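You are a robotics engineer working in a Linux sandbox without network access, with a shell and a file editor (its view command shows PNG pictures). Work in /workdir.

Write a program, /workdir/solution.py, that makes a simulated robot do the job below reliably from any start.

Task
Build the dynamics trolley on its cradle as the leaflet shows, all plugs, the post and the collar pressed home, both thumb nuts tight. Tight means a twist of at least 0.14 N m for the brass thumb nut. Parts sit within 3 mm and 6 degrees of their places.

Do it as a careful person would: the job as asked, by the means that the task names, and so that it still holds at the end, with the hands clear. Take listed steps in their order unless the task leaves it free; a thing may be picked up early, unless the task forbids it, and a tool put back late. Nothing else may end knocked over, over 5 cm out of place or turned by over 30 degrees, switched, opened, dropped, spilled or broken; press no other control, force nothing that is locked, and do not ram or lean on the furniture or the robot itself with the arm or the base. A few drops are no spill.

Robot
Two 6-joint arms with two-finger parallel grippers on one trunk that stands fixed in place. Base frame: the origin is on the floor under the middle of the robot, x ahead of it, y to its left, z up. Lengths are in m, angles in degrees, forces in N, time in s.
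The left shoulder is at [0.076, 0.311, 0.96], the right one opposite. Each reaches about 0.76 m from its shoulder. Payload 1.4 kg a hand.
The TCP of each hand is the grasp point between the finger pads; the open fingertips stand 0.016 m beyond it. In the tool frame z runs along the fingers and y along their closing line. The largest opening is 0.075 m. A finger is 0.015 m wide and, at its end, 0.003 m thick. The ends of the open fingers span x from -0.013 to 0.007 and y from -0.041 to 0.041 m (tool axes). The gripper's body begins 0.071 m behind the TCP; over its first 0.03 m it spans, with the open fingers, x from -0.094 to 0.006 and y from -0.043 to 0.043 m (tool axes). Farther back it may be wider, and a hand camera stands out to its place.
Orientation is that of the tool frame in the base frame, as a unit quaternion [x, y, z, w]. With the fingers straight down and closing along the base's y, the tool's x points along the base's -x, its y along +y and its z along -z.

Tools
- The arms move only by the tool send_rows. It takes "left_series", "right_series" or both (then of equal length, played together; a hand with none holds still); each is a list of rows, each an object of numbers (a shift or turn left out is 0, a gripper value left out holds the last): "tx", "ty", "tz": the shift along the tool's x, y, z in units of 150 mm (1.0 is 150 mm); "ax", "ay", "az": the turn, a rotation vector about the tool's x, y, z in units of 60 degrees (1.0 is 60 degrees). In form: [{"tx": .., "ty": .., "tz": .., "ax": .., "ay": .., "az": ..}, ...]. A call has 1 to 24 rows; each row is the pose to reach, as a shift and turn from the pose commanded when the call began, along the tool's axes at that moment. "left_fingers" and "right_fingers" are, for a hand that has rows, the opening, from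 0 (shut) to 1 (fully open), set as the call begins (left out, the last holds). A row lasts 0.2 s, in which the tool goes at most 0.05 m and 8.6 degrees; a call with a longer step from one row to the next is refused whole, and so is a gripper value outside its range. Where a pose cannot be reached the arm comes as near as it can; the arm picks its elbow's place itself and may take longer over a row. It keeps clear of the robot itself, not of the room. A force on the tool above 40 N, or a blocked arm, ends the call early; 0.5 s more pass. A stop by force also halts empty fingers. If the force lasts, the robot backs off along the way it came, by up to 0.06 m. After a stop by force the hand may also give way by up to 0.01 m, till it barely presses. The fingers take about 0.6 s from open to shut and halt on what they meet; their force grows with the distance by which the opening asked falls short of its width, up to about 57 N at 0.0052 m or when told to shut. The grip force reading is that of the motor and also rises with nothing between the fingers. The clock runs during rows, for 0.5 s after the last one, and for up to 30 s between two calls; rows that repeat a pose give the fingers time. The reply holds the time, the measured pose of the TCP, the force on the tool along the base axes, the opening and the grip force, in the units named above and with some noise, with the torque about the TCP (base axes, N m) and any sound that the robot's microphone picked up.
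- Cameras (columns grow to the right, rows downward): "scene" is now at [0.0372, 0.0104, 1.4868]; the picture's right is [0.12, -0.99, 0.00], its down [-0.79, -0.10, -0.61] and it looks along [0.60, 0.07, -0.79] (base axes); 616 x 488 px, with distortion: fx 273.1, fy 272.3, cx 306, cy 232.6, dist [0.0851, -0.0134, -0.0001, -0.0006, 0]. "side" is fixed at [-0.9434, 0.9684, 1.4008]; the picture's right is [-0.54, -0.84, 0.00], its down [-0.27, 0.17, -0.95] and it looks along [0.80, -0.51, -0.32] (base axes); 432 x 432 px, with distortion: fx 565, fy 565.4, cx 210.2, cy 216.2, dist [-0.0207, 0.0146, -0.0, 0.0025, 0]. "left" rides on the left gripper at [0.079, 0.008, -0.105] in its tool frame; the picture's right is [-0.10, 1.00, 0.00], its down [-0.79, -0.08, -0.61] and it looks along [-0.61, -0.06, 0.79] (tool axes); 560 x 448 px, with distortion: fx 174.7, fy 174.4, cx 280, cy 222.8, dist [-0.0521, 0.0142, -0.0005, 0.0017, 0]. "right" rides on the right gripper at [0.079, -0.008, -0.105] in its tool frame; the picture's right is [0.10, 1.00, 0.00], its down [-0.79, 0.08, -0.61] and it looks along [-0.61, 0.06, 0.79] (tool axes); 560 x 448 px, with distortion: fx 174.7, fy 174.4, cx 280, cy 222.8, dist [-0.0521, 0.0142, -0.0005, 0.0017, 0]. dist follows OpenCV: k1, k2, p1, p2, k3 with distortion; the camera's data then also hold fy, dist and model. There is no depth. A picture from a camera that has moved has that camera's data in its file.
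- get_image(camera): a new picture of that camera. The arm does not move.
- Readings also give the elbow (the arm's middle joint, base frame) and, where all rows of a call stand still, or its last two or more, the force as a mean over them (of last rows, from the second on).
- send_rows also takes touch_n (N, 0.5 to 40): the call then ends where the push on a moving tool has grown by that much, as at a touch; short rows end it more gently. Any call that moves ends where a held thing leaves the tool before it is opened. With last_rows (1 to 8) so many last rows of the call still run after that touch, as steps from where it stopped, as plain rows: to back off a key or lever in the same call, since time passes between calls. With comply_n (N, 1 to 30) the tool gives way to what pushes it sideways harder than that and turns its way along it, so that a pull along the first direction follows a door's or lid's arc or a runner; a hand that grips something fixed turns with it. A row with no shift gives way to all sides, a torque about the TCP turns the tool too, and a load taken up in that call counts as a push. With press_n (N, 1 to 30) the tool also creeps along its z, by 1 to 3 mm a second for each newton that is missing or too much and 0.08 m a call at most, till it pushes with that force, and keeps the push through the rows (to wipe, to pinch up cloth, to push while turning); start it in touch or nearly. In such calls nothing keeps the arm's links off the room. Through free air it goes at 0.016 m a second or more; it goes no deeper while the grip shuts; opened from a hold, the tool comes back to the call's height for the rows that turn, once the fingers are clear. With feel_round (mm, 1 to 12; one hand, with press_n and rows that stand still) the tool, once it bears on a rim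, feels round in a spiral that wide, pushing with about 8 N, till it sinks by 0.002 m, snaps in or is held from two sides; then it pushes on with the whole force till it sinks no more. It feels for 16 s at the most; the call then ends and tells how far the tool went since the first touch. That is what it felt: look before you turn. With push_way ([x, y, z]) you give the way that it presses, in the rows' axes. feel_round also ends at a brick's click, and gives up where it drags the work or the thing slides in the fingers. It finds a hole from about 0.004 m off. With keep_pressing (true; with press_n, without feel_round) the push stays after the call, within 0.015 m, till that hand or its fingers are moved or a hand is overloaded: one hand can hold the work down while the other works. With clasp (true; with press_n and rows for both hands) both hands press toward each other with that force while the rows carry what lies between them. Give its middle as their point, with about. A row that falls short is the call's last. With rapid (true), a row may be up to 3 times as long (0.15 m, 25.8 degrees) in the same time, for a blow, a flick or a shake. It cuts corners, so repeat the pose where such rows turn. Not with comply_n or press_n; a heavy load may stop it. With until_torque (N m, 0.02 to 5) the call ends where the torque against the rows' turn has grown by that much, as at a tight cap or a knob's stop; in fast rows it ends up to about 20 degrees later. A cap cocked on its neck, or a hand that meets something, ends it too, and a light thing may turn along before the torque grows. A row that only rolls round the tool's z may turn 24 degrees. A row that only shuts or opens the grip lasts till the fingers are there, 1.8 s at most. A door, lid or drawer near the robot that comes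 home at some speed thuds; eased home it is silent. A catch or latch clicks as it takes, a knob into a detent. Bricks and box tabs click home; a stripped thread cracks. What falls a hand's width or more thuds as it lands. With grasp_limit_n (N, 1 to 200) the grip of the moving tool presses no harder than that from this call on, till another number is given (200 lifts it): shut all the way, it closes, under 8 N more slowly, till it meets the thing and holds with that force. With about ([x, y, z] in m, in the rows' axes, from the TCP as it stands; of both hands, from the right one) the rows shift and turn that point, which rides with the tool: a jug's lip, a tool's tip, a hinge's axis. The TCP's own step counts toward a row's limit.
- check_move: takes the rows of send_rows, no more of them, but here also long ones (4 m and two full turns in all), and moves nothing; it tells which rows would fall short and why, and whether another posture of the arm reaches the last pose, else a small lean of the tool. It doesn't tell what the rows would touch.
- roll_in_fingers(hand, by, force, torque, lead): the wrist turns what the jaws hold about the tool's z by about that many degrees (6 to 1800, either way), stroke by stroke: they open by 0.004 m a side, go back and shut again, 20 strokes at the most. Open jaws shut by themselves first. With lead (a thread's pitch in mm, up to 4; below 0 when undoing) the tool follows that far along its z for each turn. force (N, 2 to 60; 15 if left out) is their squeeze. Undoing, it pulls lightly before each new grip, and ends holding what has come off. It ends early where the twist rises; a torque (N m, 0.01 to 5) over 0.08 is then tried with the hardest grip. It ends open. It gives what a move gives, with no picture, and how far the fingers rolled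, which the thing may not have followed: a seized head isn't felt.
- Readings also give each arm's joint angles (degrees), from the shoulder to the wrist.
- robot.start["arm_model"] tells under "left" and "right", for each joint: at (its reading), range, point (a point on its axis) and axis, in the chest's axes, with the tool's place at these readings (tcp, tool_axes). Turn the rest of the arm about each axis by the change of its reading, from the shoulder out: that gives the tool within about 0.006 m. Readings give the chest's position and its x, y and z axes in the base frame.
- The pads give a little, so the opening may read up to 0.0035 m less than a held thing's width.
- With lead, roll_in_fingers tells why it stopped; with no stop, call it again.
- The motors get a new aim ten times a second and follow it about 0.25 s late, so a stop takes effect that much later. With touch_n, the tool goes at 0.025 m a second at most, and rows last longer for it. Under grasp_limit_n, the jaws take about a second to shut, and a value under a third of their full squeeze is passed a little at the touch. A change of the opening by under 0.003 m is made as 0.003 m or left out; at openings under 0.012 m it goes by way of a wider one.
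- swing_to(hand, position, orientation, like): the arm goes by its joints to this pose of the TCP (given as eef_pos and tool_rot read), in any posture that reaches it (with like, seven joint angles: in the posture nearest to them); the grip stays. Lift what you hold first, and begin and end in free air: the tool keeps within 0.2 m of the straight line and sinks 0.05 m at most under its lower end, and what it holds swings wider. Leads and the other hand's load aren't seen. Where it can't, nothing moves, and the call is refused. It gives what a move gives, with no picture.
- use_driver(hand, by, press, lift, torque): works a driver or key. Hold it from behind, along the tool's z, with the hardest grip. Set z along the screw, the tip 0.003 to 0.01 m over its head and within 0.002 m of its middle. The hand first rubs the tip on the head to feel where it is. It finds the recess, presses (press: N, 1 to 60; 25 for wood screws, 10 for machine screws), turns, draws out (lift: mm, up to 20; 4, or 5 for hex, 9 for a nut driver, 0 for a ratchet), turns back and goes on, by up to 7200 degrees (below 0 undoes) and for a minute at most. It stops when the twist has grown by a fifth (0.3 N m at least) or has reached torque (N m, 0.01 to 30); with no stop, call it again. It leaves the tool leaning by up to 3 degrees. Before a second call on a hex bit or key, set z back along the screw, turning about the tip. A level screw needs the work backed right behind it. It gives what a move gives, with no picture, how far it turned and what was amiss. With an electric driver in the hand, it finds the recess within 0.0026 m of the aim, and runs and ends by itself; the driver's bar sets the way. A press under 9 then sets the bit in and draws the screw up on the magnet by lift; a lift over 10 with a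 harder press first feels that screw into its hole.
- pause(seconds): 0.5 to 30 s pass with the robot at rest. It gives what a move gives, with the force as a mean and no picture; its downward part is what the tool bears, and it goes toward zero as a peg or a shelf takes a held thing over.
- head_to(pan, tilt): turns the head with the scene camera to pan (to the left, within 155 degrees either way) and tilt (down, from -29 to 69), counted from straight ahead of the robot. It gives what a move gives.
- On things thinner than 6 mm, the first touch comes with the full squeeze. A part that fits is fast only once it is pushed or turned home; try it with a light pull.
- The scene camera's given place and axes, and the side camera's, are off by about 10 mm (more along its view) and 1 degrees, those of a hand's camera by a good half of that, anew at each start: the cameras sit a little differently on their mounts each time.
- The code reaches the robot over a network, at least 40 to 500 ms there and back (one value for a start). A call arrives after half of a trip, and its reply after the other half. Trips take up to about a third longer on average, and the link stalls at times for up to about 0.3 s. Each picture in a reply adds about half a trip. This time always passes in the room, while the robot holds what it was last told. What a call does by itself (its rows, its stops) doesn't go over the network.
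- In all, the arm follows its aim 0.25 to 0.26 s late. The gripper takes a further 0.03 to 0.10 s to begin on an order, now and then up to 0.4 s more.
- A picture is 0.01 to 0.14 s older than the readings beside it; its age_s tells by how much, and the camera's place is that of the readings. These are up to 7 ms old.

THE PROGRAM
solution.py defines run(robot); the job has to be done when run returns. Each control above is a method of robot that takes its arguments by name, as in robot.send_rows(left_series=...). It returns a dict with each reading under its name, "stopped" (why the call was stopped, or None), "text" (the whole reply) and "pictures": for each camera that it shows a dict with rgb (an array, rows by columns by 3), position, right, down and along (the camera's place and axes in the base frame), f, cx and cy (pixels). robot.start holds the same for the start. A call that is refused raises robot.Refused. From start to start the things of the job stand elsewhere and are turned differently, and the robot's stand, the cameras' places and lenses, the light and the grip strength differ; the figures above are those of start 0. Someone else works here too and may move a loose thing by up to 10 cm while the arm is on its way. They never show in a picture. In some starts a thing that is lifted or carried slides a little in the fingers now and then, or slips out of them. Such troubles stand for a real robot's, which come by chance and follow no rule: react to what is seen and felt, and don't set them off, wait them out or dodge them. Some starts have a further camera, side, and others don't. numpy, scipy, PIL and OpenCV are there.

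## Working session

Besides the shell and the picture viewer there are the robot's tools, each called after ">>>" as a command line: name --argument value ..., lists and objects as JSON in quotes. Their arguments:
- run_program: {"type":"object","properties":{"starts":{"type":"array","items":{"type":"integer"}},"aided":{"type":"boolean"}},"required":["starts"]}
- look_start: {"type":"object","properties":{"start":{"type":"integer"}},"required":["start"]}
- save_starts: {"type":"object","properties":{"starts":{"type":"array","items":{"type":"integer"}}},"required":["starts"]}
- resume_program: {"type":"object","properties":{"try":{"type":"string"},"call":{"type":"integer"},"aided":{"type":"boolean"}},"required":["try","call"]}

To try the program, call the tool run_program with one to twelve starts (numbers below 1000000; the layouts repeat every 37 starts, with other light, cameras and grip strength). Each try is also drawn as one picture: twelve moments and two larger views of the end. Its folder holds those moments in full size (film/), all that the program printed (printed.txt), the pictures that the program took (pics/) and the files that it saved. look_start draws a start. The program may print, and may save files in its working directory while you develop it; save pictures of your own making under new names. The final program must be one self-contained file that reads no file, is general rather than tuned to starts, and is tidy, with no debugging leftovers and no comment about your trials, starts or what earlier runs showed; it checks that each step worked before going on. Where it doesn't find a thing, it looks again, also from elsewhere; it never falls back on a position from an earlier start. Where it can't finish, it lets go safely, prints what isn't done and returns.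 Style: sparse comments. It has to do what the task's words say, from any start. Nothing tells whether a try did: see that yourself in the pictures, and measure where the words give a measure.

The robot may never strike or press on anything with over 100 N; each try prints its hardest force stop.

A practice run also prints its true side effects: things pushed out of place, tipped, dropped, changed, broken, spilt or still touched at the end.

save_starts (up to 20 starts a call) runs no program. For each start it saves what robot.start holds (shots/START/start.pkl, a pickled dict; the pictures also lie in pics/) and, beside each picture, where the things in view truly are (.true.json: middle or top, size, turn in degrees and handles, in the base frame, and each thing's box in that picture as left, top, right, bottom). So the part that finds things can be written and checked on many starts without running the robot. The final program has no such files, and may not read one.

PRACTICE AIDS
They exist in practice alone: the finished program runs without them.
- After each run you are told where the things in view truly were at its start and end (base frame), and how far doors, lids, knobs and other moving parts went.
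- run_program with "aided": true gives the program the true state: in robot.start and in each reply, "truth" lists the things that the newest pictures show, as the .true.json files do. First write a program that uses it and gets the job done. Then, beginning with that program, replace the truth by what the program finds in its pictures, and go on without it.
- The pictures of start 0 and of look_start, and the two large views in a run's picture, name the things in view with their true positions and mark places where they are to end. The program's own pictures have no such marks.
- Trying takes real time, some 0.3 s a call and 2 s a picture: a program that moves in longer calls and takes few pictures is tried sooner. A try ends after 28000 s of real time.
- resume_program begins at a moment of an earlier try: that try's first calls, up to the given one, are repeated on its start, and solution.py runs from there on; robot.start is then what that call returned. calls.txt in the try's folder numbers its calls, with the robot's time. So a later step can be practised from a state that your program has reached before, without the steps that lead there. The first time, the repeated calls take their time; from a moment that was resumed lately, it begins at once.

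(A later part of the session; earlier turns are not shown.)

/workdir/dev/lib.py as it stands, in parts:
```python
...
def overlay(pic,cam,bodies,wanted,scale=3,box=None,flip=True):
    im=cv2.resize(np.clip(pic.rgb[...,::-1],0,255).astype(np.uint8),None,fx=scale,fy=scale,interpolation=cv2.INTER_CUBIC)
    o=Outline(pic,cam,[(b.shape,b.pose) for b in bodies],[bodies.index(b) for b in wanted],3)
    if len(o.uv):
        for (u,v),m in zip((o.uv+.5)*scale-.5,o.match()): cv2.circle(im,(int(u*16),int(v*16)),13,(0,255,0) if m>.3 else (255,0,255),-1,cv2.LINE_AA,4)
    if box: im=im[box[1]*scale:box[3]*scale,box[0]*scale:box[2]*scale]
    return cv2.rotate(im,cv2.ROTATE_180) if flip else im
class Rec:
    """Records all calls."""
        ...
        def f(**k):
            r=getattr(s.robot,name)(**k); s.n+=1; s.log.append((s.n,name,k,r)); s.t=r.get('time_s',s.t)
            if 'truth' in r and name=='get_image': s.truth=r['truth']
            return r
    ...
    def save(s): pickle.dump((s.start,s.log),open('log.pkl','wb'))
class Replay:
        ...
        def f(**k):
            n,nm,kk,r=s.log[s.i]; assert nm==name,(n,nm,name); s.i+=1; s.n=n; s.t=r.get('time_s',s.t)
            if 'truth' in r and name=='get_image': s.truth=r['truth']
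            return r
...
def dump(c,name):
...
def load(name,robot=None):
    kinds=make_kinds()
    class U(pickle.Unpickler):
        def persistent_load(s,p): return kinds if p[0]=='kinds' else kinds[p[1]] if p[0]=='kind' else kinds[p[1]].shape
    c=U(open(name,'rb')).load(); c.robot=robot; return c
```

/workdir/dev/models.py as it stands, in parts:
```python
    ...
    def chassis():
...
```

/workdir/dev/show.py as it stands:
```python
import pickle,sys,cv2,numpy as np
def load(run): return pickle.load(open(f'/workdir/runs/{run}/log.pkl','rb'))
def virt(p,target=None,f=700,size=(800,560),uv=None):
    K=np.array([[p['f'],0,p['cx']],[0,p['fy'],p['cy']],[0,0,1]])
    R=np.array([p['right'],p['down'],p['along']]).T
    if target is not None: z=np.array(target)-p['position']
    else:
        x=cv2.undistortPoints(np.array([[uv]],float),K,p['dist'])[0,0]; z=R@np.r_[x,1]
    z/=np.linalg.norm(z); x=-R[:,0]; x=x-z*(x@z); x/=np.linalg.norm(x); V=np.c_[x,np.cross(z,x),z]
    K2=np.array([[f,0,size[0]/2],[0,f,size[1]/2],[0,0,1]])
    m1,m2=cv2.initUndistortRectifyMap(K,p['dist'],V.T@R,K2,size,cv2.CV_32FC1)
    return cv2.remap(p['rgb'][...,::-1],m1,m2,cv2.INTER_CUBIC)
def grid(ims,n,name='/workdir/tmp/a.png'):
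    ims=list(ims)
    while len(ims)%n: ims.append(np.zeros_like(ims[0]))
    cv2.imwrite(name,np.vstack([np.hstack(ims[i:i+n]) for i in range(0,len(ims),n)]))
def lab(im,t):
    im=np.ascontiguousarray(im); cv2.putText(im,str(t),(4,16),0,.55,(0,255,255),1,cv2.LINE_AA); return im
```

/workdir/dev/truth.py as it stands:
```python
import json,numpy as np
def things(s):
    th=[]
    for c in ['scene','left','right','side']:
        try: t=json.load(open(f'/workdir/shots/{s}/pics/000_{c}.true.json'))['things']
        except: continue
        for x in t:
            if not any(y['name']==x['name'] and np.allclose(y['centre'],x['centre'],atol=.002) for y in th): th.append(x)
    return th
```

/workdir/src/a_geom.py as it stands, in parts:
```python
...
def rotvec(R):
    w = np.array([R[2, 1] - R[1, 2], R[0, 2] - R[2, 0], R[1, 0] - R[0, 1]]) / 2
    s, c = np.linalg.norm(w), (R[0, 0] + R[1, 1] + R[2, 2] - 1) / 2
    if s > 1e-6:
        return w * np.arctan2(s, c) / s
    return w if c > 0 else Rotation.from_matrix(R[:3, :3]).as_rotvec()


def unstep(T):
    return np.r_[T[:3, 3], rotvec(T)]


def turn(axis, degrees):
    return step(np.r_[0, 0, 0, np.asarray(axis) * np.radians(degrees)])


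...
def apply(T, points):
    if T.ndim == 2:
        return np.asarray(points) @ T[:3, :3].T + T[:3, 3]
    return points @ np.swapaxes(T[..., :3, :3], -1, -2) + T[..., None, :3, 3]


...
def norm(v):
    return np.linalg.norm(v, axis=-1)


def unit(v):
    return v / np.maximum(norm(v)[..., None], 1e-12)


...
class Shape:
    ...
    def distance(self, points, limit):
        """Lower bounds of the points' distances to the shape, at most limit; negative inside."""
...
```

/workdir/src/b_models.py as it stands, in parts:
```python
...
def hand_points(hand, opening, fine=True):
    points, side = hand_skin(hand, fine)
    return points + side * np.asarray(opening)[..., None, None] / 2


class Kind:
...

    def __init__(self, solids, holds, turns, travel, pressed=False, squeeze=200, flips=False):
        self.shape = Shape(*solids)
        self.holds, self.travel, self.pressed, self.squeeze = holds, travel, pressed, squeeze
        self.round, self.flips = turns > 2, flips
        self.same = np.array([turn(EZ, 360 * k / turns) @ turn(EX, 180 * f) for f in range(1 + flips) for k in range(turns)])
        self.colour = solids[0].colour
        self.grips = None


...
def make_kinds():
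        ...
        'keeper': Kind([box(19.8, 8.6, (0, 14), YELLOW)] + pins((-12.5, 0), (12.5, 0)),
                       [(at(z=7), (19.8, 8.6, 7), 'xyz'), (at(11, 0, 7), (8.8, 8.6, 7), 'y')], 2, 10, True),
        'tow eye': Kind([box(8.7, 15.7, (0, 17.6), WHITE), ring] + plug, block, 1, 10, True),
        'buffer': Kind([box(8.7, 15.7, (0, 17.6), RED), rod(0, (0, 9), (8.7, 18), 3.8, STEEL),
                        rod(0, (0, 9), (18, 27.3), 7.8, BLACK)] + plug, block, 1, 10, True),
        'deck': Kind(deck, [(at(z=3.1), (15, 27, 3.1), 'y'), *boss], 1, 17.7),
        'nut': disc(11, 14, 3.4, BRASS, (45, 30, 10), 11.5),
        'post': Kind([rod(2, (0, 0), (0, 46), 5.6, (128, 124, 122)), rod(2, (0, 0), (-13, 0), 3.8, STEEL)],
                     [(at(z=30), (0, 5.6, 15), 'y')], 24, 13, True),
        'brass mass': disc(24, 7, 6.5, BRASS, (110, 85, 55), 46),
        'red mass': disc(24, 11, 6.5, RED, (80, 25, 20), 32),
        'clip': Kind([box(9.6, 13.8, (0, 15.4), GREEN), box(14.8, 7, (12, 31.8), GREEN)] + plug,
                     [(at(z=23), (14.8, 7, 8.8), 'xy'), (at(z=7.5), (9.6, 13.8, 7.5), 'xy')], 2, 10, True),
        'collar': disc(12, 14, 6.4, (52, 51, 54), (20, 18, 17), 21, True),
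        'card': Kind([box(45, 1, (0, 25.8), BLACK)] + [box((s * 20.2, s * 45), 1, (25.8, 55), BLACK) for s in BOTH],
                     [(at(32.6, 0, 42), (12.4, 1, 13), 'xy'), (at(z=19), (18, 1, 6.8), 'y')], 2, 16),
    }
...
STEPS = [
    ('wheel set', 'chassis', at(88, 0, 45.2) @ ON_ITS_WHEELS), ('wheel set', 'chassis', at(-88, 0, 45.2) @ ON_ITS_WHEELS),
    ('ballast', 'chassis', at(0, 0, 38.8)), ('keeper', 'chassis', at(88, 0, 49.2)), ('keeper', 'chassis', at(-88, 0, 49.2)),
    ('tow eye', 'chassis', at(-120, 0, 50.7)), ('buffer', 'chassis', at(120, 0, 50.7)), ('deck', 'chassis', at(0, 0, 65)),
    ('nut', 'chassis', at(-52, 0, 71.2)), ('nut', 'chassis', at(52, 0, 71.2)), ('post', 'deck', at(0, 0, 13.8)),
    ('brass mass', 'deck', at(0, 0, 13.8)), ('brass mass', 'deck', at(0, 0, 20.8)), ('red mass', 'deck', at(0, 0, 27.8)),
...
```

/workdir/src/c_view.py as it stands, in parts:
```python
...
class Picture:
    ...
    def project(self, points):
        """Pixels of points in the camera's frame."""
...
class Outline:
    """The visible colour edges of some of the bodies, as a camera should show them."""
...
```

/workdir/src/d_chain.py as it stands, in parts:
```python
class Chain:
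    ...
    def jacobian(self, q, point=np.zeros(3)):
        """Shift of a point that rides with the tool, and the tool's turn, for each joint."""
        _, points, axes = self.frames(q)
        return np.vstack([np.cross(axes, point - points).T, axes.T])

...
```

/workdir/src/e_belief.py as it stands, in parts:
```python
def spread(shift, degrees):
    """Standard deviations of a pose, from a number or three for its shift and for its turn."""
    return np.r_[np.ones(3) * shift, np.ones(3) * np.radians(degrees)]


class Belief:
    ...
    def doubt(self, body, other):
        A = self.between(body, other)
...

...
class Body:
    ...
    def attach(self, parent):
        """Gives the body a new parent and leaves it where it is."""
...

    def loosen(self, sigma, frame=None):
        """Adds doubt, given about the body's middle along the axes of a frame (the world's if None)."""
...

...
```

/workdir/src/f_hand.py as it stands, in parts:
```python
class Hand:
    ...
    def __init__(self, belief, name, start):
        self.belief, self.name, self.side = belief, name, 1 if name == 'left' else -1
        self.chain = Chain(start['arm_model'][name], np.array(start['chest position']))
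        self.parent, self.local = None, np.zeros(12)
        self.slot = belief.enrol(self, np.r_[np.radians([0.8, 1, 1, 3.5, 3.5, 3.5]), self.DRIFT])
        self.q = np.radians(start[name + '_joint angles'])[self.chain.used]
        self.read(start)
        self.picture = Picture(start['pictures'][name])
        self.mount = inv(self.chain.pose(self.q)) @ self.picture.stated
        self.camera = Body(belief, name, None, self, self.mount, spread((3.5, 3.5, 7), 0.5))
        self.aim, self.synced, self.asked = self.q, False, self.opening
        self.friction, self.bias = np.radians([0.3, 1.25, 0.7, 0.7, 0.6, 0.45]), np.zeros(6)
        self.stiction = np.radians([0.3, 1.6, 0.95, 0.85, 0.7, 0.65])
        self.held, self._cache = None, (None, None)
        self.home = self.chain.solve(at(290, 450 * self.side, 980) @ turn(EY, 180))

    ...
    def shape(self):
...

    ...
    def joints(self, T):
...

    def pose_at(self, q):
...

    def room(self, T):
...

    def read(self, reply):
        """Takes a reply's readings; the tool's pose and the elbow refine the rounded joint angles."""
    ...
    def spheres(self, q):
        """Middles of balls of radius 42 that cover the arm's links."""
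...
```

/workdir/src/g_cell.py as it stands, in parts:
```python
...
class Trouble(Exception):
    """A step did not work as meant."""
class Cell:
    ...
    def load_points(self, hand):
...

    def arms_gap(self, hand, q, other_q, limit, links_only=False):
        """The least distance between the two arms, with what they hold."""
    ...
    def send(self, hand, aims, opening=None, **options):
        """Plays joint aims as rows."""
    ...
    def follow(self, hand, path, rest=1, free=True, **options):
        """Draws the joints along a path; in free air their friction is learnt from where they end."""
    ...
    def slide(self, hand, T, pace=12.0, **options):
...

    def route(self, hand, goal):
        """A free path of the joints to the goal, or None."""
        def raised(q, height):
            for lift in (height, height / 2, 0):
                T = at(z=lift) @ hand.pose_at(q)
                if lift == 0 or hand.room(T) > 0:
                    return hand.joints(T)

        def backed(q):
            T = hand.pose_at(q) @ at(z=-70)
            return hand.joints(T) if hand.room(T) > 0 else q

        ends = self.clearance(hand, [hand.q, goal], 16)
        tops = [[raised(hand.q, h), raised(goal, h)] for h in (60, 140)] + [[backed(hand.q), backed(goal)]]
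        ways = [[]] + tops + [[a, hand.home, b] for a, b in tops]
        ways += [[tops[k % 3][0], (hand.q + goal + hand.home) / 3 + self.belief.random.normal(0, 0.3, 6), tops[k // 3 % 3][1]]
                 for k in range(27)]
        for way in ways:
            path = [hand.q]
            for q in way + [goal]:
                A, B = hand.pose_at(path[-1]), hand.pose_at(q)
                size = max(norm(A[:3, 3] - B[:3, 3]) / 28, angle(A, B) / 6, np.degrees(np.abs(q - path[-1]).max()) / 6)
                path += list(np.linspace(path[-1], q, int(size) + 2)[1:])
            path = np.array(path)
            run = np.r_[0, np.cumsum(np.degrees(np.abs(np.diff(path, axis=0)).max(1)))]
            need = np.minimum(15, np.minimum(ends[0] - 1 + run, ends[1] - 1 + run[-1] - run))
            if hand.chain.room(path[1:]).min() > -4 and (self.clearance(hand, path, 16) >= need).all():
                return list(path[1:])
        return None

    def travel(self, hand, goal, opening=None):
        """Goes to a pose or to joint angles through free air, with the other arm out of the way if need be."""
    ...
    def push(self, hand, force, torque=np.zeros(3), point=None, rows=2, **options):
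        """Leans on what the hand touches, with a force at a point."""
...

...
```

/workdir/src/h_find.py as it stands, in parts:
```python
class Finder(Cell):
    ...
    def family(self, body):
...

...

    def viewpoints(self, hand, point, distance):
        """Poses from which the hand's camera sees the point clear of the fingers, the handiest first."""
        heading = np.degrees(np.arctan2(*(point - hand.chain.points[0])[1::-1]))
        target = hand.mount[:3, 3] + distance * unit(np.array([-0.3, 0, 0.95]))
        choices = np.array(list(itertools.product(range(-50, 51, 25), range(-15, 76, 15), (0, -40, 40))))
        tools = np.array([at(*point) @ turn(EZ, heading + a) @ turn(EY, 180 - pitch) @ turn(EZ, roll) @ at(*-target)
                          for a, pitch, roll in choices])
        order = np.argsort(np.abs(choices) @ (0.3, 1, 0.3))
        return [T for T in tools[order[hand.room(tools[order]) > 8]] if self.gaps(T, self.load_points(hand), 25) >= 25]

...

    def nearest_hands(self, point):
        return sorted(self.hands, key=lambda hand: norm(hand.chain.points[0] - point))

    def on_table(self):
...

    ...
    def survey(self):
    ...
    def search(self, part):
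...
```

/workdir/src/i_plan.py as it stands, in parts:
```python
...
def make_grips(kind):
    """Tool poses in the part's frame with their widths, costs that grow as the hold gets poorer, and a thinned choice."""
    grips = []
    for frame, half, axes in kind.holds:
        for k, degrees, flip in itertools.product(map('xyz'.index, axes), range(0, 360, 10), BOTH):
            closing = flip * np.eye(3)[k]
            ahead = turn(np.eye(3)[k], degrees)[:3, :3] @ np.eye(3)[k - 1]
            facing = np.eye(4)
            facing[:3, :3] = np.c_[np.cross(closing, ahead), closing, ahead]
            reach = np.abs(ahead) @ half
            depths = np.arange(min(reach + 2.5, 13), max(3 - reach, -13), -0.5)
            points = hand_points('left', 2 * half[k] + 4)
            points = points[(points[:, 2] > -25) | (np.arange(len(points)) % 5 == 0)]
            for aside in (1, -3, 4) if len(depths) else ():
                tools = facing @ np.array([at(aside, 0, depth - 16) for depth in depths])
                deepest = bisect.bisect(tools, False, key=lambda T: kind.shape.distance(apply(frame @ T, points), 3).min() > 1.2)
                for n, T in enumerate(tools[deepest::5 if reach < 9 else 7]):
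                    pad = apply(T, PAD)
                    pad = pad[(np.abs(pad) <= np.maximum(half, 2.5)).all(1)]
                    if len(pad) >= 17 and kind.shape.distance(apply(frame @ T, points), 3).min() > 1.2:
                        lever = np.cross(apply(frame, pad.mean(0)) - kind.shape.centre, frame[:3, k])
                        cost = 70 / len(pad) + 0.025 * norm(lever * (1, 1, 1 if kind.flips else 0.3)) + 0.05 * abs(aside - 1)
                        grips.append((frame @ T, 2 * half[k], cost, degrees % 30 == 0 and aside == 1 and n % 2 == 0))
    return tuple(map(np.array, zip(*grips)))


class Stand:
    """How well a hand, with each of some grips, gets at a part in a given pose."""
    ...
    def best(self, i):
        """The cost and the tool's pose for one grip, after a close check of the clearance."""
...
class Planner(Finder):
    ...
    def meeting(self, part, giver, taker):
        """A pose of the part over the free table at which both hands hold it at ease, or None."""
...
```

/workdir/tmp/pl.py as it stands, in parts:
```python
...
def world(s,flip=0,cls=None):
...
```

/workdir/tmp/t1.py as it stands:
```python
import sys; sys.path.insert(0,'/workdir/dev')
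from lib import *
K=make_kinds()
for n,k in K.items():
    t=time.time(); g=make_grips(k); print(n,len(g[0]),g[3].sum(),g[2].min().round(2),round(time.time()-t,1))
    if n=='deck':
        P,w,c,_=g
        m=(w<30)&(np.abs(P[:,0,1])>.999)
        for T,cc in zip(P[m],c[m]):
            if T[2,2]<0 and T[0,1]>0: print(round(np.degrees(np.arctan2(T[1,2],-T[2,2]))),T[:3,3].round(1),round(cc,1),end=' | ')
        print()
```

```bash
cd /workdir && sed -i 's/for aside in (1, -3, 4) if/for aside in (1, -2, -5, 4) if/' src/i_plan.py && python3 tmp/t1.py | sed -n 6,7p && (python3 tmp/pl.py 0 7 0 2 14 > tmp/o1.txt & python3 tmp/pl.py 1 16 30 33 6 > tmp/o2.txt; wait; cat tmp/o1.txt tmp/o2.txt)
```

```text
deck 1730 99 0.52 1.4
-80 [ 0.  11.8 17.2] 3.5 | -70 [ 0.   9.8 18.9] 3.3 | -60 [ 0.   8.4 20.6] 3.3 | -50 [ 0.   6.8 22.2] 3.3 | -40 [ 0.   4.9 23.6] 3.6 | -30 [ 0.   5.9 24.2] 3.1 | -30 [ 0.   2.5 24.4] 3.5 | -20 [ 0.   6.4 24.6] 3.8 | -20 [ 0.   3.2 24.7] 3.2 | -20 [ 0.   0.1 24.8] 3.9 | -10 [ 0.   3.5 24.4] 2.8 | -10 [ 0.   0.5 24.4] 2.8 | -10 [ 0.  -2.5 24.4] 3.7 | -10 [ 0.   6.6 24.3] 3.6 | 0 [ 0.   1.  23.7] 2.4 | 0 [ 0.   1.  26.2] 3.6 | 0 [ 0.  -2.  23.7] 2.6 | 0 [ 0.  -2.  26.2] 3.8 | 0 [ 0.  -5.  23.7] 4.3 | 0 [ 0.   4.  23.7] 2.7 | 0 [ 0.   4.  26.2] 4.0 | 10 [ 0.  -1.5 24.2] 2.5 | 10 [ 0.  -4.5 24.2] 3.1 | 10 [ 0.   1.6 24.2] 2.8 | 10 [ 0.   1.1 26.7] 4.4 | 20 [ 0.  -4.2 24.4] 2.9 | 20 [ 0.  -7.3 24.3] 4.0 | 20 [ 0.  -1.  24.5] 2.8 | 30 [ 0.  -6.7 23.7] 3.2 | 30 [ 0.  -3.4 23.9] 2.7 | 40 [ 0.  -5.7 23. ] 2.7 | 
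7 [440  50] whee:10L5/1 whee:5L5/1 ball:0Lx0/1 keep_:0LxRy0/6 keep_:50RzLy0/7 tow :40Ry40/3 buff:0Ry0/1 deck:0Ly0/1 nut:0L0/2 nut:0R0/2 post:20R20/2 bras:20R20/2 bras:20R20/3 red :20R20/2 clip:40Rx40/3 coll:20R20/3 card:30Ry30/2 26
0 [540 100] whee:0L15/2 whee:5L5/1 ball:10Lx10/2 keep_:40Lx50/6 keep_:30LxRzLx10/11 tow :50RyLy40/11 buff:30Ry30/3 deck:20Lx20/4 nut:20L20/3 nut:30L30/3 post:40R40/3 bras:30L30/3 bras:40R40/4 red :40R40/3 clip:50Lx50/4 coll:40L40/4 card:60Rx60/7 23
2 [590  50] whee:15L45/3 whee:5L5/1 ball:30Lx30/3 keep:40Lx40/4 keep:20Lx20/2 tow :10RxLxRxLx20/15 buff:30Rx30/4 deck:40Lx40/5 nut:30L30/3 nut:40R40/4 post:40R40/3 bras:40L40/4 bras:40R40/4 red :40R40/3 clip:40RyLy40/9 coll:40R40/5 card:60Rx60/5 12
14 [590  50] whee:15L45/3 whee:5L5/1 ball:30Lx30/3 keep:40Lx40/4 keep:20Lx20/2 tow :20RxLxRxLx20/15 buff:30Rx30/4 deck:40Lx40/5 nut:40L40/4 nut:40R40/4 post:40R40/3 bras:40R40/4 bras:40R40/4 red :40R40/3 clip:20RxLy60/11 coll:40R40/5 card:60Rx60/5 10
16 [590   0] whee:20L50/4 whee:5L20/2 ball:40Lx40/3 keep:50Lx50/5 keep:30Lx30/3 tow :20RxLxRx60/14 buff:20Rx20/3 deck:40Lx40/5 nut:40R40/4 nut:30R30/3 post:40R40/3 bras:40R40/4 bras:40R40/4 red :40R40/3 clip:50Rx50/6 coll:40R40/4 card:50Rx50/4 22
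30 [590 100] whee:20L35/3 whee:5L5/1 ball:30Lx30/3 keep:40Lx40/4 keep_:20LzRxLy30/11(21s) tow :10RxLxRxLx20/15 buff:30Rx30/4 deck:40Lx40/5 nut:30L30/3 nut:40L40/4 post:50R50/4 bras:40L40/4 bras:50L50/5 red :50R50/4 clip:60Lx60/8 coll:50L50/5 card:50RxLx70/9 33
33 [590 -50] whee:40L42/5 whee:10L35/2 ball:40Lx40/4 keep:50Ry50/6 keep_:50RzLy40/10 tow :50Rx50/6 buff:20Rx20/3 deck:40Lx40/5 nut:40R40/4 nut:30R30/3 post:30R30/2 bras:30R30/3 bras:30R30/3 red :30R30/3 clip:50Rx50/4 coll:30R30/4 card:40Rx40/3 10
6 [540  50] whee:5L25/2 whee:5L5/1 ball:20Lx20/2 keep_:20LxRy30/6 keep_:10LzRyLy0/10 tow :50RyLy40/11 buff:20Ry20/2 deck:20Lx20/4 nut:30L30/3 nut:30R30/3 post:30R30/2 bras:30R30/4 bras:40R40/4 red :40R40/3 clip:60Rx60/7 coll:40R40/5 card:50Rx50/4 14
```

```bash
cd /workdir && python3 - <<'E'
s=open('src/h_find.py').read()
a=s.index("    def viewpoints(self")
b=s.index("    def nearest_hands")
new='''    def viewpoints(self, hand, point, distance, aside=-0.3):
        """Tool poses from which the hand's camera sees the point clear of the fingers, the sight lines, and their lengths."""
        heading = np.degrees(np.arctan2(*(point - hand.chain.points[0])[1::-1]))
        yaws = np.array([at(*point) @ turn(EZ, heading + a) for a in range(-100, 101, 20)])
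        pitches = np.array([turn(EY, 180 - a) for a in range(-15, 106, 15)])
        rolls = np.array([turn(EZ, a) for a in range(-120, 121, 30)])
        backs = np.array([at(*-hand.mount[:3, 3] - k * distance * unit(np.array([aside, 0, 1]))) for k in (1, 1.25, 1.55)])
        tools = (yaws[:, None, None, None] @ pitches[:, None, None] @ rolls[:, None] @ backs).reshape(-1, 4, 4)
        tools = tools[hand.room(tools) > 8]
        if len(tools):
            tools = tools[self.gaps(tools, hand_points(hand.name, hand.opening, False), 25) >= 25]
        sights = point - (tools @ hand.mount)[:, :3, 3]
        return tools, unit(sights), norm(sights)

    def view(self, hand, point, distance, choice=0):
        """Takes the camera to a viewpoint; each choice looks from another side."""
        tools, sights, lengths = self.viewpoints(hand, point, distance)
        costs = 50 * (lengths / distance + sights[:, 2]) + 0.15 * np.degrees(np.abs(hand.joints(tools) - hand.home)[:, 3:]).sum(1)
        for _ in range(choice if len(tools) else 0):
            costs += 100 * (sights @ sights[costs.argmin()] > 0.83)
        for T in tools[np.argsort(costs)]:
            if self.gaps(T, self.load_points(hand), 20) >= 20:
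                self.travel(hand, T)
                return True
        return False

'''
s=s[:a]+new+s[b:]
open('src/h_find.py','w').write(s)
E
cat > src/j_build.py <<'E'
class Handler(Planner):
    """Picks parts up, passes them on and sets them in."""

    def holder(self, part):
        return part.parent if part.parent in self.hands else None

    def grip_on(self, part):
        hand = part.parent
        return Grip(hand, inv(part.local), hand.width)

    def surroundings(self, part):
        root = part
        while root.parent in self.things:
            root = root.parent
        if root is part and not self.holder(part):
            return [b for b in self.on_table() if b is not part and norm(b.pose[:3, 3] - part.pose[:3, 3]) < 300]
        return [b for b in self.family(root) if b is not part]

    def way_out(self, hand, tool, width):
        """An opening, and the direction in which the open fingers get clear most freely."""
        options = []
        for play, share in itertools.product((PLAY, PLAY + 4, PLAY + 10), (1, 0.5, 0)):
            opening, way = min(max(width + play, 13), 75), unit(share * EZ - (1 - share) * tool[:3, 2])
            tools = np.array([at(*way * d) @ tool for d in range(0, 46, 5)])
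            gaps = self.gaps(tools, hand_points(hand.name, opening), 7)
            options.append((gaps.min() + 0.5 * gaps.mean() + 0.3 * min(hand.room(tools).min(), 8), opening, way))
        return max(options, key=lambda option: option[0])[1:]

    def close_on(self, part, grip):
        hand, tool = grip.hand, part.pose @ grip.pose
        self.slide(hand, tool, 7)
        self.settle(hand, tool, apply(tool, (0, 0, 12)), spread((0.9, 0.9, 0.7), 1.5), 5)
        self.send(hand, [hand.q + hand.bias] * 2, 0, grasp_limit_n=part.kind.squeeze)
        hand.width = grip.width
        if not -4.5 < hand.opening - grip.width < 2:
            raise Trouble(f'the {hand.name} fingers missed the {part.name}')

    def pick(self, part, grip):
        hand = grip.hand
        opening, way = self.way_out(hand, part.pose @ grip.pose, grip.width)
        self.travel(hand, at(*way * 45) @ part.pose @ grip.pose, opening)
        if self.look(hand, *self.surroundings(part), part).get(part, 0) < part.kind.shows:
            raise Trouble(f'the {part.name} is not where it was')
        self.slide(hand, at(*way * 16) @ part.pose @ grip.pose)
        self.look(hand, *self.surroundings(part), part)
        self.close_on(part, grip)
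        hand.held = part
        part.loosen(spread((0.4, 0.4, 0.1), (0.3, 0.3, 1)))
        self.look(hand, *self.surroundings(part), part)
        part.attach(hand)
        part.loosen(spread(0.25, 0.7))
        self.slide(hand, at(z=32) @ hand.pose, 6)
        self.check_hold(part)

    def check_hold(self, part):
        hand = self.holder(part)
        if hand.opening < hand.width - 4.5 or self.look(hand, part).get(part, 1) < part.kind.shows:
            raise Trouble(f'the {part.name} slipped')

    def hand_over(self, part, grip):
        giver, taker = self.holder(part), grip.hand
        pose = self.meeting(part, self.grip_on(part), grip)
        if pose is None:
            raise Trouble(f'the hands cannot meet at the {part.name}')
        self.travel(giver, pose @ inv(part.local))
        self.travel(taker, part.pose @ grip.pose @ at(z=-45), max(grip.width + PLAY, 13))
        for back in (22, 0):
            self.look(taker, part)
            self.look(giver, part)
            if back:
                self.slide(taker, part.pose @ grip.pose @ at(z=-back))
        self.close_on(part, grip)
        taker.held = part
        part.loosen(spread(0.3, 1))
        self.look(giver, part)
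        self.look(taker, part)
        part.attach(taker)
        giver.held = None
        self.send(giver, [giver.q + giver.bias] * 2, max(giver.width + PLAY, 13))
        self.slide(giver, giver.pose @ at(z=-55), 8)
        part.loosen(spread(0.3, 1))
        self.check_hold(part)
        self.look(giver, part)

    def watch(self, hand, part, carrier, tool):
        """Takes the free hand's camera to where it sees the seat from another side; returns that hand."""
        other, point = self.other(hand), apply(tool @ part.local, part.shape.centre)
        tools, sights, lengths = self.viewpoints(other, point, 140, -0.08)
        own = unit(point - (tool @ hand.mount)[:3, 3])
        merits = norm(np.cross(sights, own)) * norm(sights[:, :2]) ** 0.5 / lengths
        bodies, found = self.bodies(), []
        wanted = [bodies.index(b) for b in self.family(carrier) + [part]]
        for k in np.argsort(-merits)[:400]:
            q = other.joints(tools[k])
            if (all(norm(sights[k] - sights[j]) > 0.15 for _, j in found)
                    and all(self.arms_gap(other, q, p, 25) >= 25 for p in (hand.q, hand.joints(tool)))
                    and self.gaps(tools[k], self.load_points(other), 20) >= 20):
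                scene = [(b.shape, tools[k] if b is other else b.pose) for b in bodies]
                outline = Outline(other.picture, tools[k] @ other.camera.local, scene, wanted)
                mine = outline.body == wanted[-1]
                near = ~mine & (norm(outline.points - point) < 60)
                found.append((merits[k] * np.sqrt(mine.sum() * near.sum()) * lengths[k] ** 0.5, k))
                if len(found) == 10:
                    break
        for _, k in sorted(found, reverse=True)[:3]:
            path = self.route(other, other.joints(tools[k]))
            if path:
                self.follow(other, path)
                return [other]
        return []

    def offset(self, part, carrier, place):
        """The part's shift and turn off its seat, along the world's axes."""
        seat = carrier.pose @ place
        return np.r_[part.pose[:3, 3] - seat[:3, 3], rotvec(part.pose[:3, :3] @ seat[:3, :3].T)]

    def insert(self, part, carrier, place):
        hand, kind = self.holder(part), part.kind
        grip = self.grip_on(part)
        cost, tool = Stand(self, hand, part, carrier.pose @ place, grip.pose[None], np.array([grip.width]), kind.travel + 10, 1).best(0)
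        if cost == np.inf:
            raise Trouble(f'the {part.name} cannot be set in with this grip')
        place = inv(carrier.pose) @ tool @ part.local

        def above(height):
            return at(z=height) @ carrier.pose @ place @ inv(part.local)

        def study():
            for eye in eyes:
                self.look(eye, *self.family(self.cradle), part)

        def height():
            return self.offset(part, carrier, place)[2]

        self.travel(hand, above(kind.travel + 14))
        eyes = [hand] + self.watch(hand, part, carrier, tool)
        study()
        slack = spread((0.45, 0.45, 1.2), 1.0)
        for n in range(2):
            q = hand.joints(above(kind.travel))
            rate = hand.chain.jacobian(q + hand.error, (carrier.pose @ place)[:3, 3])[2, 1]
            ready = hand.pose_at(q + np.eye(6)[1] * 3 / rate)
            if n == 0:
                self.slide(hand, ready, 5)
                study()
        self.settle(hand, ready, (ready @ part.local)[:3, 3], slack)
        self.follow(hand, [hand.q + np.eye(6)[1] * (kind.travel - 3 - height()) / rate * s for s in (0.5, 1)], free=False)
        height()
        self.slide(hand, above(-1), 4, free=False)
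        height()
        for force in (5, 12, 22, 32) if kind.pressed else (3,):
            self.push(hand, -force * EZ, point=part.pose[:3, 3])
            height()
        self.push(hand, -EZ)
        self.push(hand, np.zeros(3))
        height()
        self.release(part, carrier)
        part.loosen(spread((0.7, 0.7, 1.5), 1.5))
        for eye in eyes:
            self.look(eye, *self.family(self.cradle))
        offset = self.offset(part, carrier, place)
        if norm(offset[:3]) > 2.5:
            raise Trouble(f'the {part.name} did not go in')
        part.put(carrier, place, spread(0.4, 0.5))
        part.seated = True

    def release(self, part, carrier):
        hand = self.holder(part)
        part.attach(carrier)
        hand.held = None
        opening, way = self.way_out(hand, hand.pose, hand.width)
        self.send(hand, [hand.q + hand.bias] * 2, opening)
        self.slide(hand, at(*way * 40) @ hand.pose, 8)
        self.chassis.loosen(spread((0.3, 0.3, 0.05), (0.05, 0.05, 0.2)))

    def mount(self, name, carrier, place):
        carrier = next(b for b in self.things if b.name == carrier)
        part = min((p for p in self.parts if p.name == name and not p.seated), key=lambda p: not p.found)
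        if not part.found:
            self.search(part)
        _, grips = self.plan(part, carrier.pose @ place)
        if grips is None:
            raise Trouble(f'no grip brings the {name} to its place')
        self.pick(part, grips[0])
        for grip in grips[1:]:
            self.hand_over(part, grip)
        self.insert(part, carrier, place)
E
python3 - <<'E'
s=open('/workdir/src/b_models.py').read()
s=s.replace("def __init__(self, solids, holds, turns, travel, pressed=False, squeeze=200, flips=False):","def __init__(self, solids, holds, turns, travel, pressed=False, squeeze=200, flips=False, shows=0.25):")
s=s.replace("        self.round, self.flips = turns > 2, flips\n","        self.round, self.flips, self.shows = turns > 2, flips, shows\n")
s=s.replace("[(at(z=30), (0, 5.6, 15), 'y')], 24, 13, True),","[(at(z=30), (0, 5.6, 15), 'y')], 24, 13, True, shows=-1),")
open('/workdir/src/b_models.py','w').write(s)
s=open('/workdir/src/f_hand.py').read()
s=s.replace("self.held, self._cache = None, (None, None)","self.held, self.width, self._cache = None, 0, (None, None)")
open('/workdir/src/f_hand.py','w').write(s)
E
cat >> dev/lib.py <<'E'
def fmt(v,n=1): return '['+' '.join(f'{x:.{n}f}' for x in np.ravel(v))+']'
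def six(d): return fmt(d[:3])+fmt(np.degrees(d[3:]))
def talkative(base):
    class Dev(base):
        def say(s,*a): print(f'#{s.robot.n} {s.robot.t:.0f}s',*a,flush=True)
        def call(s,control,**k):
            r=super().call(control,**k)
            extra=[l for l in r['text'].split('\n') if l.strip() and not l.startswith(('time_s','left_','right_','chest','head'))]
            if extra: s.say('   TEXT',' | '.join(extra)[:400])
            return r
        def look(s,hand,*wanted):
            before=wanted[-1].pose if wanted else None; cam=hand.camera.pose
            sc=super().look(hand,*wanted)
            focus=getattr(s,'focus',None)
            if wanted:
                p=focus if focus in wanted else wanted[-1]; first=wanted[0]
                ref=s.chassis if (s.chassis in wanted and p.parent in s.hands) else p.parent if p.parent in s.hands else hand
                s.say(f'  look {hand.name[0]}',first.name,f'{sc.get(first,9):.2f}',p.name,f'{sc.get(p,9):.2f}','local',six(unstep(inv(s.ref)@p.local)) if p.parent in s.hands and getattr(s,'refp',None) is p.parent else '', 'doubt',six(np.sqrt(np.abs(np.diag(s.belief.doubt(p,ref))))))
                os.makedirs('ov',exist_ok=True)
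                uv=hand.picture.project(apply(inv(hand.camera.pose),apply(p.pose,p.shape.centre)))
                u,v=np.clip(uv,(90,70),hand.picture.size-(90,70)).astype(int)
                try: cv2.imwrite(f'ov/{s.robot.n:04d}.jpg',lab(overlay(hand.picture,hand.camera.pose,s.bodies(),list(wanted),3,(u-90,v-70,u+90,v+70)),f'{s.robot.n} {hand.name[0]} {p.name}'))
                except Exception as e: print(e)
            return sc
        def settle(s,hand,*a,**k):
            n=s.robot.n; r=super().settle(hand,*a,**k); s.say(f'  settle {r:.2f} in',s.robot.n-n); return r
        def offset(s,part,*a):
            o=super().offset(part,*a); h=s.holder(part); s.say('    offset',six(o),fmt(h.force) if h else '',f'{h.opening:.1f}' if h else ''); return o
        def close_on(s,part,grip):
            s.ref,s.refp=inv(grip.pose),grip.hand
            try: super().close_on(part,grip)
            finally: s.say('  closed',f'{grip.hand.opening:.1f}/{grip.width:.1f}',six(unstep(inv(part.pose@grip.pose)@grip.hand.pose)))
        def plan(s,part,seat,holding=None):
            t=time.time(); r=super().plan(part,seat,holding); s.focus=part
            lean=lambda T:round(np.degrees(np.arccos(np.clip(-T[2,2],-1,1))))
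            s.say('PLAN',part.name,f'{r[0]:.1f}',[(g.hand.name[0],round(float(g.width)),lean(part.pose@g.pose)) for g in r[1] or []],f'{time.time()-t:.0f}s'); return r
        def inspect(s,part,spot):
            r=super().inspect(part,spot); s.say('inspect',part.name,fmt(spot),r,six(unstep(part.pose))); return r
    Dev.__qualname__=Dev.__name__='Dev'; globals()['Dev']=Dev
    return Dev
def sheet(run,ns,cols=3):
    d=glob.glob(f'/workdir/runs/{run}*')[0]
    fs=[f for f in sorted(glob.glob(d+'/ov/*.jpg')) if int(f[-8:-4]) in ns]
    grid([cv2.imread(f) for f in fs],cols)
E
cat > solution.py <<'E'
import sys; sys.path.insert(0,'/workdir/dev')
from lib import *
Dev=talkative(Handler)
def run(robot):
    r=Rec(robot); c=Dev(r)
    try:
        c.survey(); c.say('surveyed'); dump(c,f's{r.n}.pkl')
        for st in STEPS[:3]:
            c.mount(*st); c.say('DONE',st[0]); dump(c,f's{r.n}.pkl')
    except Exception: traceback.print_exc(file=sys.stdout)
    r.save()
E
python3 - <<'E'
import sys,pickle
st,log=pickle.load(open('/workdir/runs/013_start6/log.pkl','rb'))
print(log[0][3]['text'])
print(log[5][3].keys(), log[5][3]['truth'][:2])
E
```

```text
time_s: 1.4
left_eef_pos: [0.2894, 0.4499, 0.9761]
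left_tool_rot: [-0.003, 1.0, -0.003, -0.005]
left_ft_force: [0.3, -0.9, 1.0]
left_ft_torque: [0.04, 0.03, 0.07]
left_opening: 0.0751
left_grasp_force: 0.0
left_joint angles: [-28.8, 9.4, 0.0, 95.5, 75.9, 89.9, -28.5]
left_elbow: [0.115, 0.3299, 1.2201]
right_eef_pos: [0.2392, -0.4753, 1.0316]
right_tool_rot: [0.005, 1.0, -0.003, 0.002]
right_ft_force: [-0.7, 0.8, 0.4]
right_ft_torque: [0.03, -0.01, -0.02]
right_opening: 0.0751
right_grasp_force: 0.0
right_joint angles: [-38.2, 3.3, 0.0, 89.3, 87.0, 90.1, -37.5]
right_elbow: [0.0879, -0.3218, 1.224]
left joints allow a turn about the tool's z of: [90.0, -150.0]
chest position: [-0.0001, -0.0001, 0.96]
chest axes: [[1.0, 0.0, 0.0], [0.0, 1.0, 0.0], [0.0, 0.0, 1.0]]
head pan, tilt: [4.3, 54.8]
dict_keys(['stopped', 'text', 'taken', 'truth', 'pictures']) [{'name': 'wheel set', 'centre': [0.423, 0.441, 0.785], 'size': [0.046, 0.088, 0.046], 'yaw': -90.0, 'tilt': 2, 'foot_top_z': [0.761, 0.809]}, {'name': 'wheel set', 'centre': [0.423, 0.363, 0.785], 'size': [0.046, 0.088, 0.046], 'yaw': -90.0, 'tilt': 2, 'foot_top_z': [0.761, 0.809]}]
```

```bash
cd /workdir && sed -i "s/'chest','head'))\]/'chest','head')) and 'joints allow' not in l]/" dev/lib.py && cat > tmp/t1.py <<'E'
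import sys; sys.path.insert(0,'/workdir/tmp')
from pl import *
c=world(7,0,Handler)
class Fake:
    def __getattr__(s,n): raise RuntimeError(n)
def follow(hand,path,**k): hand.q=hand.aim=path[-1]; print('follow',hand.name,len(path))
c.follow=follow; c.look=lambda h,*w:{b:1 for b in w}; c.swing=lambda *a:None
def send(hand,aims,opening=None,**k):
    if opening is not None: hand.opening=opening or W[0]
c.send=send; c.settle=lambda *a:0; c.push=lambda *a,**k:0
W=[0]; co=c.close_on
def close_on(p,g): W[0]=g.width; co(p,g)
c.close_on=close_on
t=time.time(); c.view(c.hands[0],c.boards[0].pose[:3,3],270); print(time.time()-t,c.hands[0].pose[:3,2:].T)
c.view(c.hands[0],c.boards[0].pose[:3,3],270,1); print(time.time()-t,c.hands[0].pose[:3,2:].T)
w=c.watch
def watch(hand,part,*a):
    t=time.time(); r=w(hand,part,*a); print('watch',time.time()-t,[(part.pose[:3,3]-h.camera.pose[:3,3]).round() for h in [hand]+r]); return r
c.watch=watch
for st in STEPS[:3]:
    t=time.time(); c.mount(*st); print(time.time()-t)
E
python3 tmp/t1.py
```

```text
follow left 9
0.10294008255004883 [[ -0.17   0.2   -0.97]
 [419.47 328.75 887.67]]
follow left 10
0.14196562767028809 [[  0.18  -0.47  -0.87]
 [370.92 429.89 876.53]]
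follow left 17
follow left 3
follow left 3
follow left 6
follow left 36
follow right 17
watch 0.6741213798522949 [array([  33.,  -94., -125.]), array([   4.,  124., -101.])]
follow left 3
follow left 2
follow left 2
follow left 6
3.5385005474090576
follow left 37
follow left 3
follow left 3
follow left 6
follow left 36
watch 8.120120763778687 [array([ -48.,  -74., -138.])]
follow left 3
follow left 2
follow left 2
follow left 6
10.251983880996704
follow left 16
follow left 3
follow left 3
follow left 6
follow left 20
watch 8.302167415618896 [array([  80.,   -8., -133.])]
follow left 3
follow left 2
follow left 2
follow left 6
9.856588363647461
```

```bash
cd /workdir && python3 - <<'E'
s=open('src/j_build.py').read()
old=s[s.index("        merits = norm(np.cross"):s.index("        bodies, found = self.bodies(), []")]
new='''        merits = norm(np.cross(sights, own)) * norm(sights[:, :2]) ** 0.5 / lengths
        points = apply(tools, np.vstack([hand_points(other.name, other.opening, False), (-44, 0, -150), (-44, 0, -200)]))
        for q in (hand.q, hand.joints(tool)):
            merits *= hand.shape.distance(apply(inv(hand.pose_at(q)), points), 30).min(1) >= 30
            merits *= norm(points[:, :, None] - hand.spheres(q)[7:]).min((1, 2)) > 70
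'''
s=s.replace(old,new).replace("np.argsort(-merits)[:400]","np.argsort(-merits)[:min(np.count_nonzero(merits), 300)]")
open('src/j_build.py','w').write(s)
E
python3 tmp/t1.py | grep -v follow
```

```text
0.10916352272033691 [[ -0.17   0.2   -0.97]
 [419.47 328.75 887.67]]
0.1511528491973877 [[  0.18  -0.47  -0.87]
 [370.92 429.89 876.53]]
watch 0.18842077255249023 [array([  33.,  -94., -125.]), array([   4.,  124., -101.])]
3.260605812072754
watch 7.850467681884766 [array([ -48.,  -74., -138.])]
10.024188756942749
watch 8.17590045928955 [array([  80.,   -8., -133.])]
9.844606161117554
```

```bash
cd /workdir && cat >> tmp/t1.py <<'E'
E
sed -i 's/^c.watch=watch/c.watch=watch\nag=c.arms_gap\ndef arms_gap(h,q,p,l,links_only=False):\n    r=ag(h,q,p,l,links_only)\n    if l==25 and np.random.rand()<.02: print(round(r),round(ag(h,q,p,l,True)),round(norm(h.spheres(q)[:,None]-c.other(h).spheres(p)).min()-84),h.pose_at(q)[:3,3].round(),c.other(h).pose_at(p)[:3,3].round())\n    return r\nc.arms_gap=arms_gap/' tmp/t1.py; python3 tmp/t1.py | grep -v follow | head -20
```

```text
0.11209273338317871 [[ -0.17   0.2   -0.97]
 [419.47 328.75 887.67]]
0.15607166290283203 [[  0.18  -0.47  -0.87]
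 [370.92 429.89 876.53]]
watch 0.23830008506774902 [array([  33.,  -94., -125.]), array([   4.,  124., -101.])]
3.50001859664917
25 25 91 [351.  99. 869.] [479. 140. 811.]
watch 7.879379510879517 [array([ -48.,  -74., -138.])]
10.229305505752563
watch 7.638017654418945 [array([  80.,   -8., -133.])]
9.175050020217896
```

```bash
cd /workdir && sed -i 's/^c.watch=watch/c.watch=watch\ncl=c.clearance\nN=[0]\ndef clearance(h,path,l):\n    r=cl(h,path,l)\n    if h.name=="right" and N[0]<14: N[0]+=1; print(r.round().astype(int),h.chain.room(np.array(path)).min().round())\n    return r\nc.clearance=clearance/' tmp/t1.py; python3 tmp/t1.py | grep -v follow | head -24
```

```text
0.09706377983093262 [[ -0.17   0.2   -0.97]
 [419.47 328.75 887.67]]
0.13443851470947266 [[  0.18  -0.47  -0.87]
 [370.92 429.89 876.53]]
[16 14] 12.0
[16 16 16 16 16 16 16 16 16 16 16 16 16 16 16 16 16 14] 12.0
watch 0.17277193069458008 [array([  33.,  -94., -125.]), array([   4.,  124., -101.])]
2.955806016921997
25 25 40 [370. 187. 827.] [479. 140. 833.]
23 25 79 [357. 160. 827.] [479. 140. 833.]
-5 -5 -5 [374. 192. 828.] [479. 140. 833.]
[16 13] 31.0
[ 16  16  16  16  12   1  -6 -10 -10 -11 -11 -11 -11 -11 -11  -8  -7  -4   0   4   9  13] 31.0
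[ 16  16  16  16  16  16  16   8  -1  -8  -8 -15 -14 -15 -16 -15 -15 -11 -11 -11 -11  -7  -1   7  15  15  15  13] 19.0
[ 16  16  16  16  16  16  14   3  -8 -19 -18 -20 -22 -26 -24 -22 -18 -18 -18 -18 -17 -14 -12 -10  -9  -3   2  10  15  15  13] 17.0
[ 16  16  16  16  16  16  16  16  16   6  -1  -7 -11 -11 -11 -11 -11 -11 -11  -7   0   9  14  16  16  16  15  13] 15.0
[ 16  16  16  16  16  16  16  16  16  16  16  16  16  16  16  16  16  16  16  16  16  16  16  16  16  16  16  16  16  16  16  16  16  16  16   5  -4 -11 -13 -11 -11  -3
  15  15  15  13] 12.0
[ 16  16  16  16  16  16  16  16  16  16  16  16  16  16  16  16  16  16  16  16  16  16  16  16  16  16  16  16  16  16  16  16  16  16  16  15   2  -8 -14 -16 -15 -12
  -9  -3   2  10  15  15  13] 12.0
[16 16 16 16 16 16 16 16 16 16 16 16 16 16 16 16 16 16 16 16 16 16 16 16 16 16 16 16 16 16 16 16 16 14  8  2 -4  3 14 16 16 15 13] 12.0
[ 16  16  16  16  16  16  16  16  16  16  16  16  16  16  16  16  16  16  16   4  -7 -11 -11 -15 -15 -14 -11 -10   0  15  15  15  13] 19.0
[ 16  16  16  16  16  16  16  16  16  16  16  16  16  16  16  16  16  16  16  16  16  16  16   9  -6 -17 -17 -20 -27 -24 -17 -16 -12  -6   2  15  15  15  13] 17.0
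[ 16  16  16  16  16  16  16  16  16  16  16  16  16  16  16  16  16  16   1   4  16  16  16  16   8   2  -2  -4 -14 -11 -11  -7  -1  15  15  15  13] 15.0
```

```bash
cd /workdir && python3 - <<'E'
s=open('src/j_build.py').read()
s=s.replace("""        for q in (hand.q, hand.joints(tool)):
            merits *=""","""        merits *= (other.side * (points[..., 1] - point[1])).min(1) > -45
        for q in (hand.q, hand.joints(tool)):
            merits *=""").replace("sorted(found, reverse=True)[:3]","sorted(found, reverse=True)")
s=s.replace("path = self.route(other, other.joints(tools[k]))","path = self.route(other, other.joints(tools[k]), 0)")
open('src/j_build.py','w').write(s)
s=open('src/g_cell.py').read()
s=s.replace("def route(self, hand, goal):","def route(self, hand, goal, detours=27):").replace("for k in range(27)]","for k in range(detours)]")
open('src/g_cell.py','w').write(s)
E
python3 tmp/t1.py | grep watch
```

```text
watch 0.15167570114135742 [array([  33.,  -94., -125.]), array([   4.,  124., -101.])]
watch 1.520380973815918 [array([ -48.,  -74., -138.]), array([  85.,  121., -137.])]
watch 1.2582378387451172 [array([  80.,   -8., -133.]), array([ 10., 192., -89.])]
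```

>>> run_program --starts '[7]' --aided true

```text
start 7: the program ran to its end; ended at 181 s after 108 calls; force stops 0; side effects: none; picture: runs/014_start7/film.png
truly, at the start (base frame, m): wheel set middle [0.323, 0.441, 0.785], turned -90.0 degrees; wheel set middle [0.323, 0.363, 0.785], turned -90.0 degrees; ballast block middle [0.433, 0.425, 0.772], turned -90.0 degrees; trolley deck middle [0.498, 0.365, 0.779], turned -90.0 degrees; brass mass middle [0.359, -0.187, 0.776], turned 177.0 degrees; brass mass middle [0.355, -0.267, 0.776], turned 177.0 degrees; red mass middle [0.351, -0.347, 0.777], turned 177.0 degrees; timing card middle [0.49, -0.274, 0.789], turned -93.0 degrees; axle keeper middle [0.249, 0.23, 0.749], turned 123.0 degrees; brass thumb nut middle [0.284, -0.179, 0.769], turned 177.0 degrees; axle keeper middle [0.345, 0.223, 0.749], turned -169.0 degrees; brass thumb nut middle [0.281, -0.244, 0.769], turned 177.0 degrees; mass post middle [0.276, -0.348, 0.778], turned 177.0 degrees; grip collar middle [0.278, -0.298, 0.769], turned 177.0 degrees; card clip middle [0.429, -0.186, 0.773], turned -93.0 degrees; red buffer middle [0.421, -0.345, 0.766], turned -93.0 degrees
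truly, at the end (base frame, m): wheel set middle [0.437, -0.038, 0.786], turned 90.0 degrees; wheel set middle [0.438, 0.138, 0.786], turned 90.0 degrees; ballast block middle [0.437, 0.051, 0.789], turned -90.0 degrees; trolley deck middle [0.498, 0.365, 0.779], turned -90.0 degrees; brass mass middle [0.359, -0.187, 0.776], turned 177.0 degrees; brass mass middle [0.355, -0.267, 0.776], turned 177.0 degrees; red mass middle [0.351, -0.347, 0.777], turned 177.0 degrees; timing card middle [0.49, -0.274, 0.789], turned -93.0 degrees; axle keeper middle [0.249, 0.23, 0.749], turned 123.0 degrees; brass thumb nut middle [0.284, -0.179, 0.769], turned 177.0 degrees; axle keeper middle [0.345, 0.223, 0.749], turned -169.0 degrees; brass thumb nut middle [0.281, -0.244, 0.769], turned 177.0 degrees; mass post middle [0.276, -0.348, 0.778], turned 177.0 degrees; grip collar middle [0.278, -0.298, 0.769], turned 177.0 degrees; card clip middle [0.429, -0.186, 0.773], turned -93.0 degrees; red buffer middle [0.421, -0.345, 0.766], turned -93.0 degrees
wheel set 0.65 local  doubt [0.1 0.2 0.1][0.1 0.1 0.4]
#57 105s   settle 0.85 in 2
#58 106s   closed 7.1/7.4 [-0.3 0.6 0.5][0.1 -0.0 -0.3]
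#59 106s   look l board 0.54 wheel set 0.64 local  doubt [0.1 0.2 0.1][0.2 0.1 0.5]
#61 109s   look l wheel set 0.70 wheel set 0.70 local [-0.0 -0.0 -0.1][-0.1 0.6 0.3] doubt [0.1 0.2 0.1][0.2 0.1 0.8]
#64 118s   look l cradle 0.62 wheel set 0.65 local [-0.1 -0.3 -0.0][-0.5 0.7 0.6] doubt [0.1 0.3 0.1][0.2 0.1 0.8]
#66 120s   look l cradle 0.63 wheel set 0.67 local [-0.2 -0.4 0.0][-0.5 0.7 0.6] doubt [0.1 0.2 0.1][0.2 0.1 0.8]
#69 125s   settle 1.00 in 3
#69 125s     offset [1.1 -0.9 10.7][-1.0 -0.1 -0.1] [0.4 1.0 -1.1] 7.0
#69 125s     offset [1.1 -0.9 10.7][-1.0 -0.1 -0.1] [0.4 1.0 -1.1] 7.0
#70 126s     offset [0.1 0.2 7.2][-0.6 0.3 -0.0] [-1.5 1.2 0.1] 7.0
#71 128s     offset [0.9 -0.3 -0.3][-0.5 -0.1 0.2] [0.2 -0.2 1.0] 7.0
#72 129s     offset [0.3 0.6 -0.8][-0.5 0.2 0.4] [-0.4 0.1 5.4] 7.0
#74 132s     offset [1.0 -0.0 -0.5][-0.5 -0.0 0.3] [-0.2 -0.3 0.8] 7.0
#77 135s   look l cradle 0.71 wheel set 0.70 local  doubt [0.2 0.3 0.1][0.3 0.2 1.6]
#77 135s     offset [1.1 -1.2 -1.5][-1.0 -1.4 0.5]  
#77 135s DONE wheel set
#77 135s PLAN ballast 1.4 [('l', 60, 10)] 1s
#79 141s   look l board 0.55 ballast 0.62 local  doubt [0.1 0.2 0.2][0.3 0.3 0.2]
#81 143s   look l board 0.75 ballast 0.58 local  doubt [0.1 0.2 0.2][0.3 0.2 0.2]
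#86 150s   settle 0.68 in 4
#87 152s   closed 59.6/60.0 [0.7 0.1 0.2][-0.0 0.1 0.1]
#88 152s   look l board 0.64 ballast 0.48 local  doubt [0.1 0.2 0.2][0.4 0.3 0.4]
#90 155s   look l ballast 0.60 ballast 0.60 local [-0.1 1.3 0.4][-0.6 0.6 0.4] doubt [0.1 0.3 0.3][0.7 0.4 0.4]
#92 161s   look l cradle 0.77 ballast 0.62 local [-0.1 1.5 0.3][-0.4 1.1 0.2] doubt [0.2 0.2 0.2][0.7 0.4 0.4]
#94 163s   look l cradle 0.74 ballast 0.64 local [-0.0 1.6 0.2][-0.7 0.7 0.0] doubt [0.1 0.2 0.2][0.7 0.3 0.3]
#100 171s   settle 0.62 in 6
#100 171s     offset [0.8 -0.2 10.4][-0.8 -0.0 0.4] [0.3 -0.7 -1.8] 59.6
#100 171s     offset [0.8 -0.2 10.4][-0.8 -0.0 0.4] [0.3 -0.7 -1.8] 59.6
#101 172s     offset [-0.9 1.0 2.3][-0.2 0.6 0.4] [-4.4 1.7 -2.1] 59.6
#102 174s     offset [-1.1 0.2 0.6][0.0 0.4 0.1] [0.4 -1.3 2.6] 59.6
#103 175s     offset [-1.2 1.4 0.3][0.1 0.5 0.2] [2.6 -2.4 6.8] 59.6
#105 177s     offset [-0.5 1.3 0.8][-0.1 0.5 0.4] [-1.9 0.6 -2.3] 59.6
#108 181s   look l cradle 0.75 ballast 0.62 local  doubt [0.3 0.6 0.8][1.5 0.8 0.7]
#108 181s     offset [0.8 0.7 0.2][0.8 0.1 0.9]  
#108 181s DONE ballast
```

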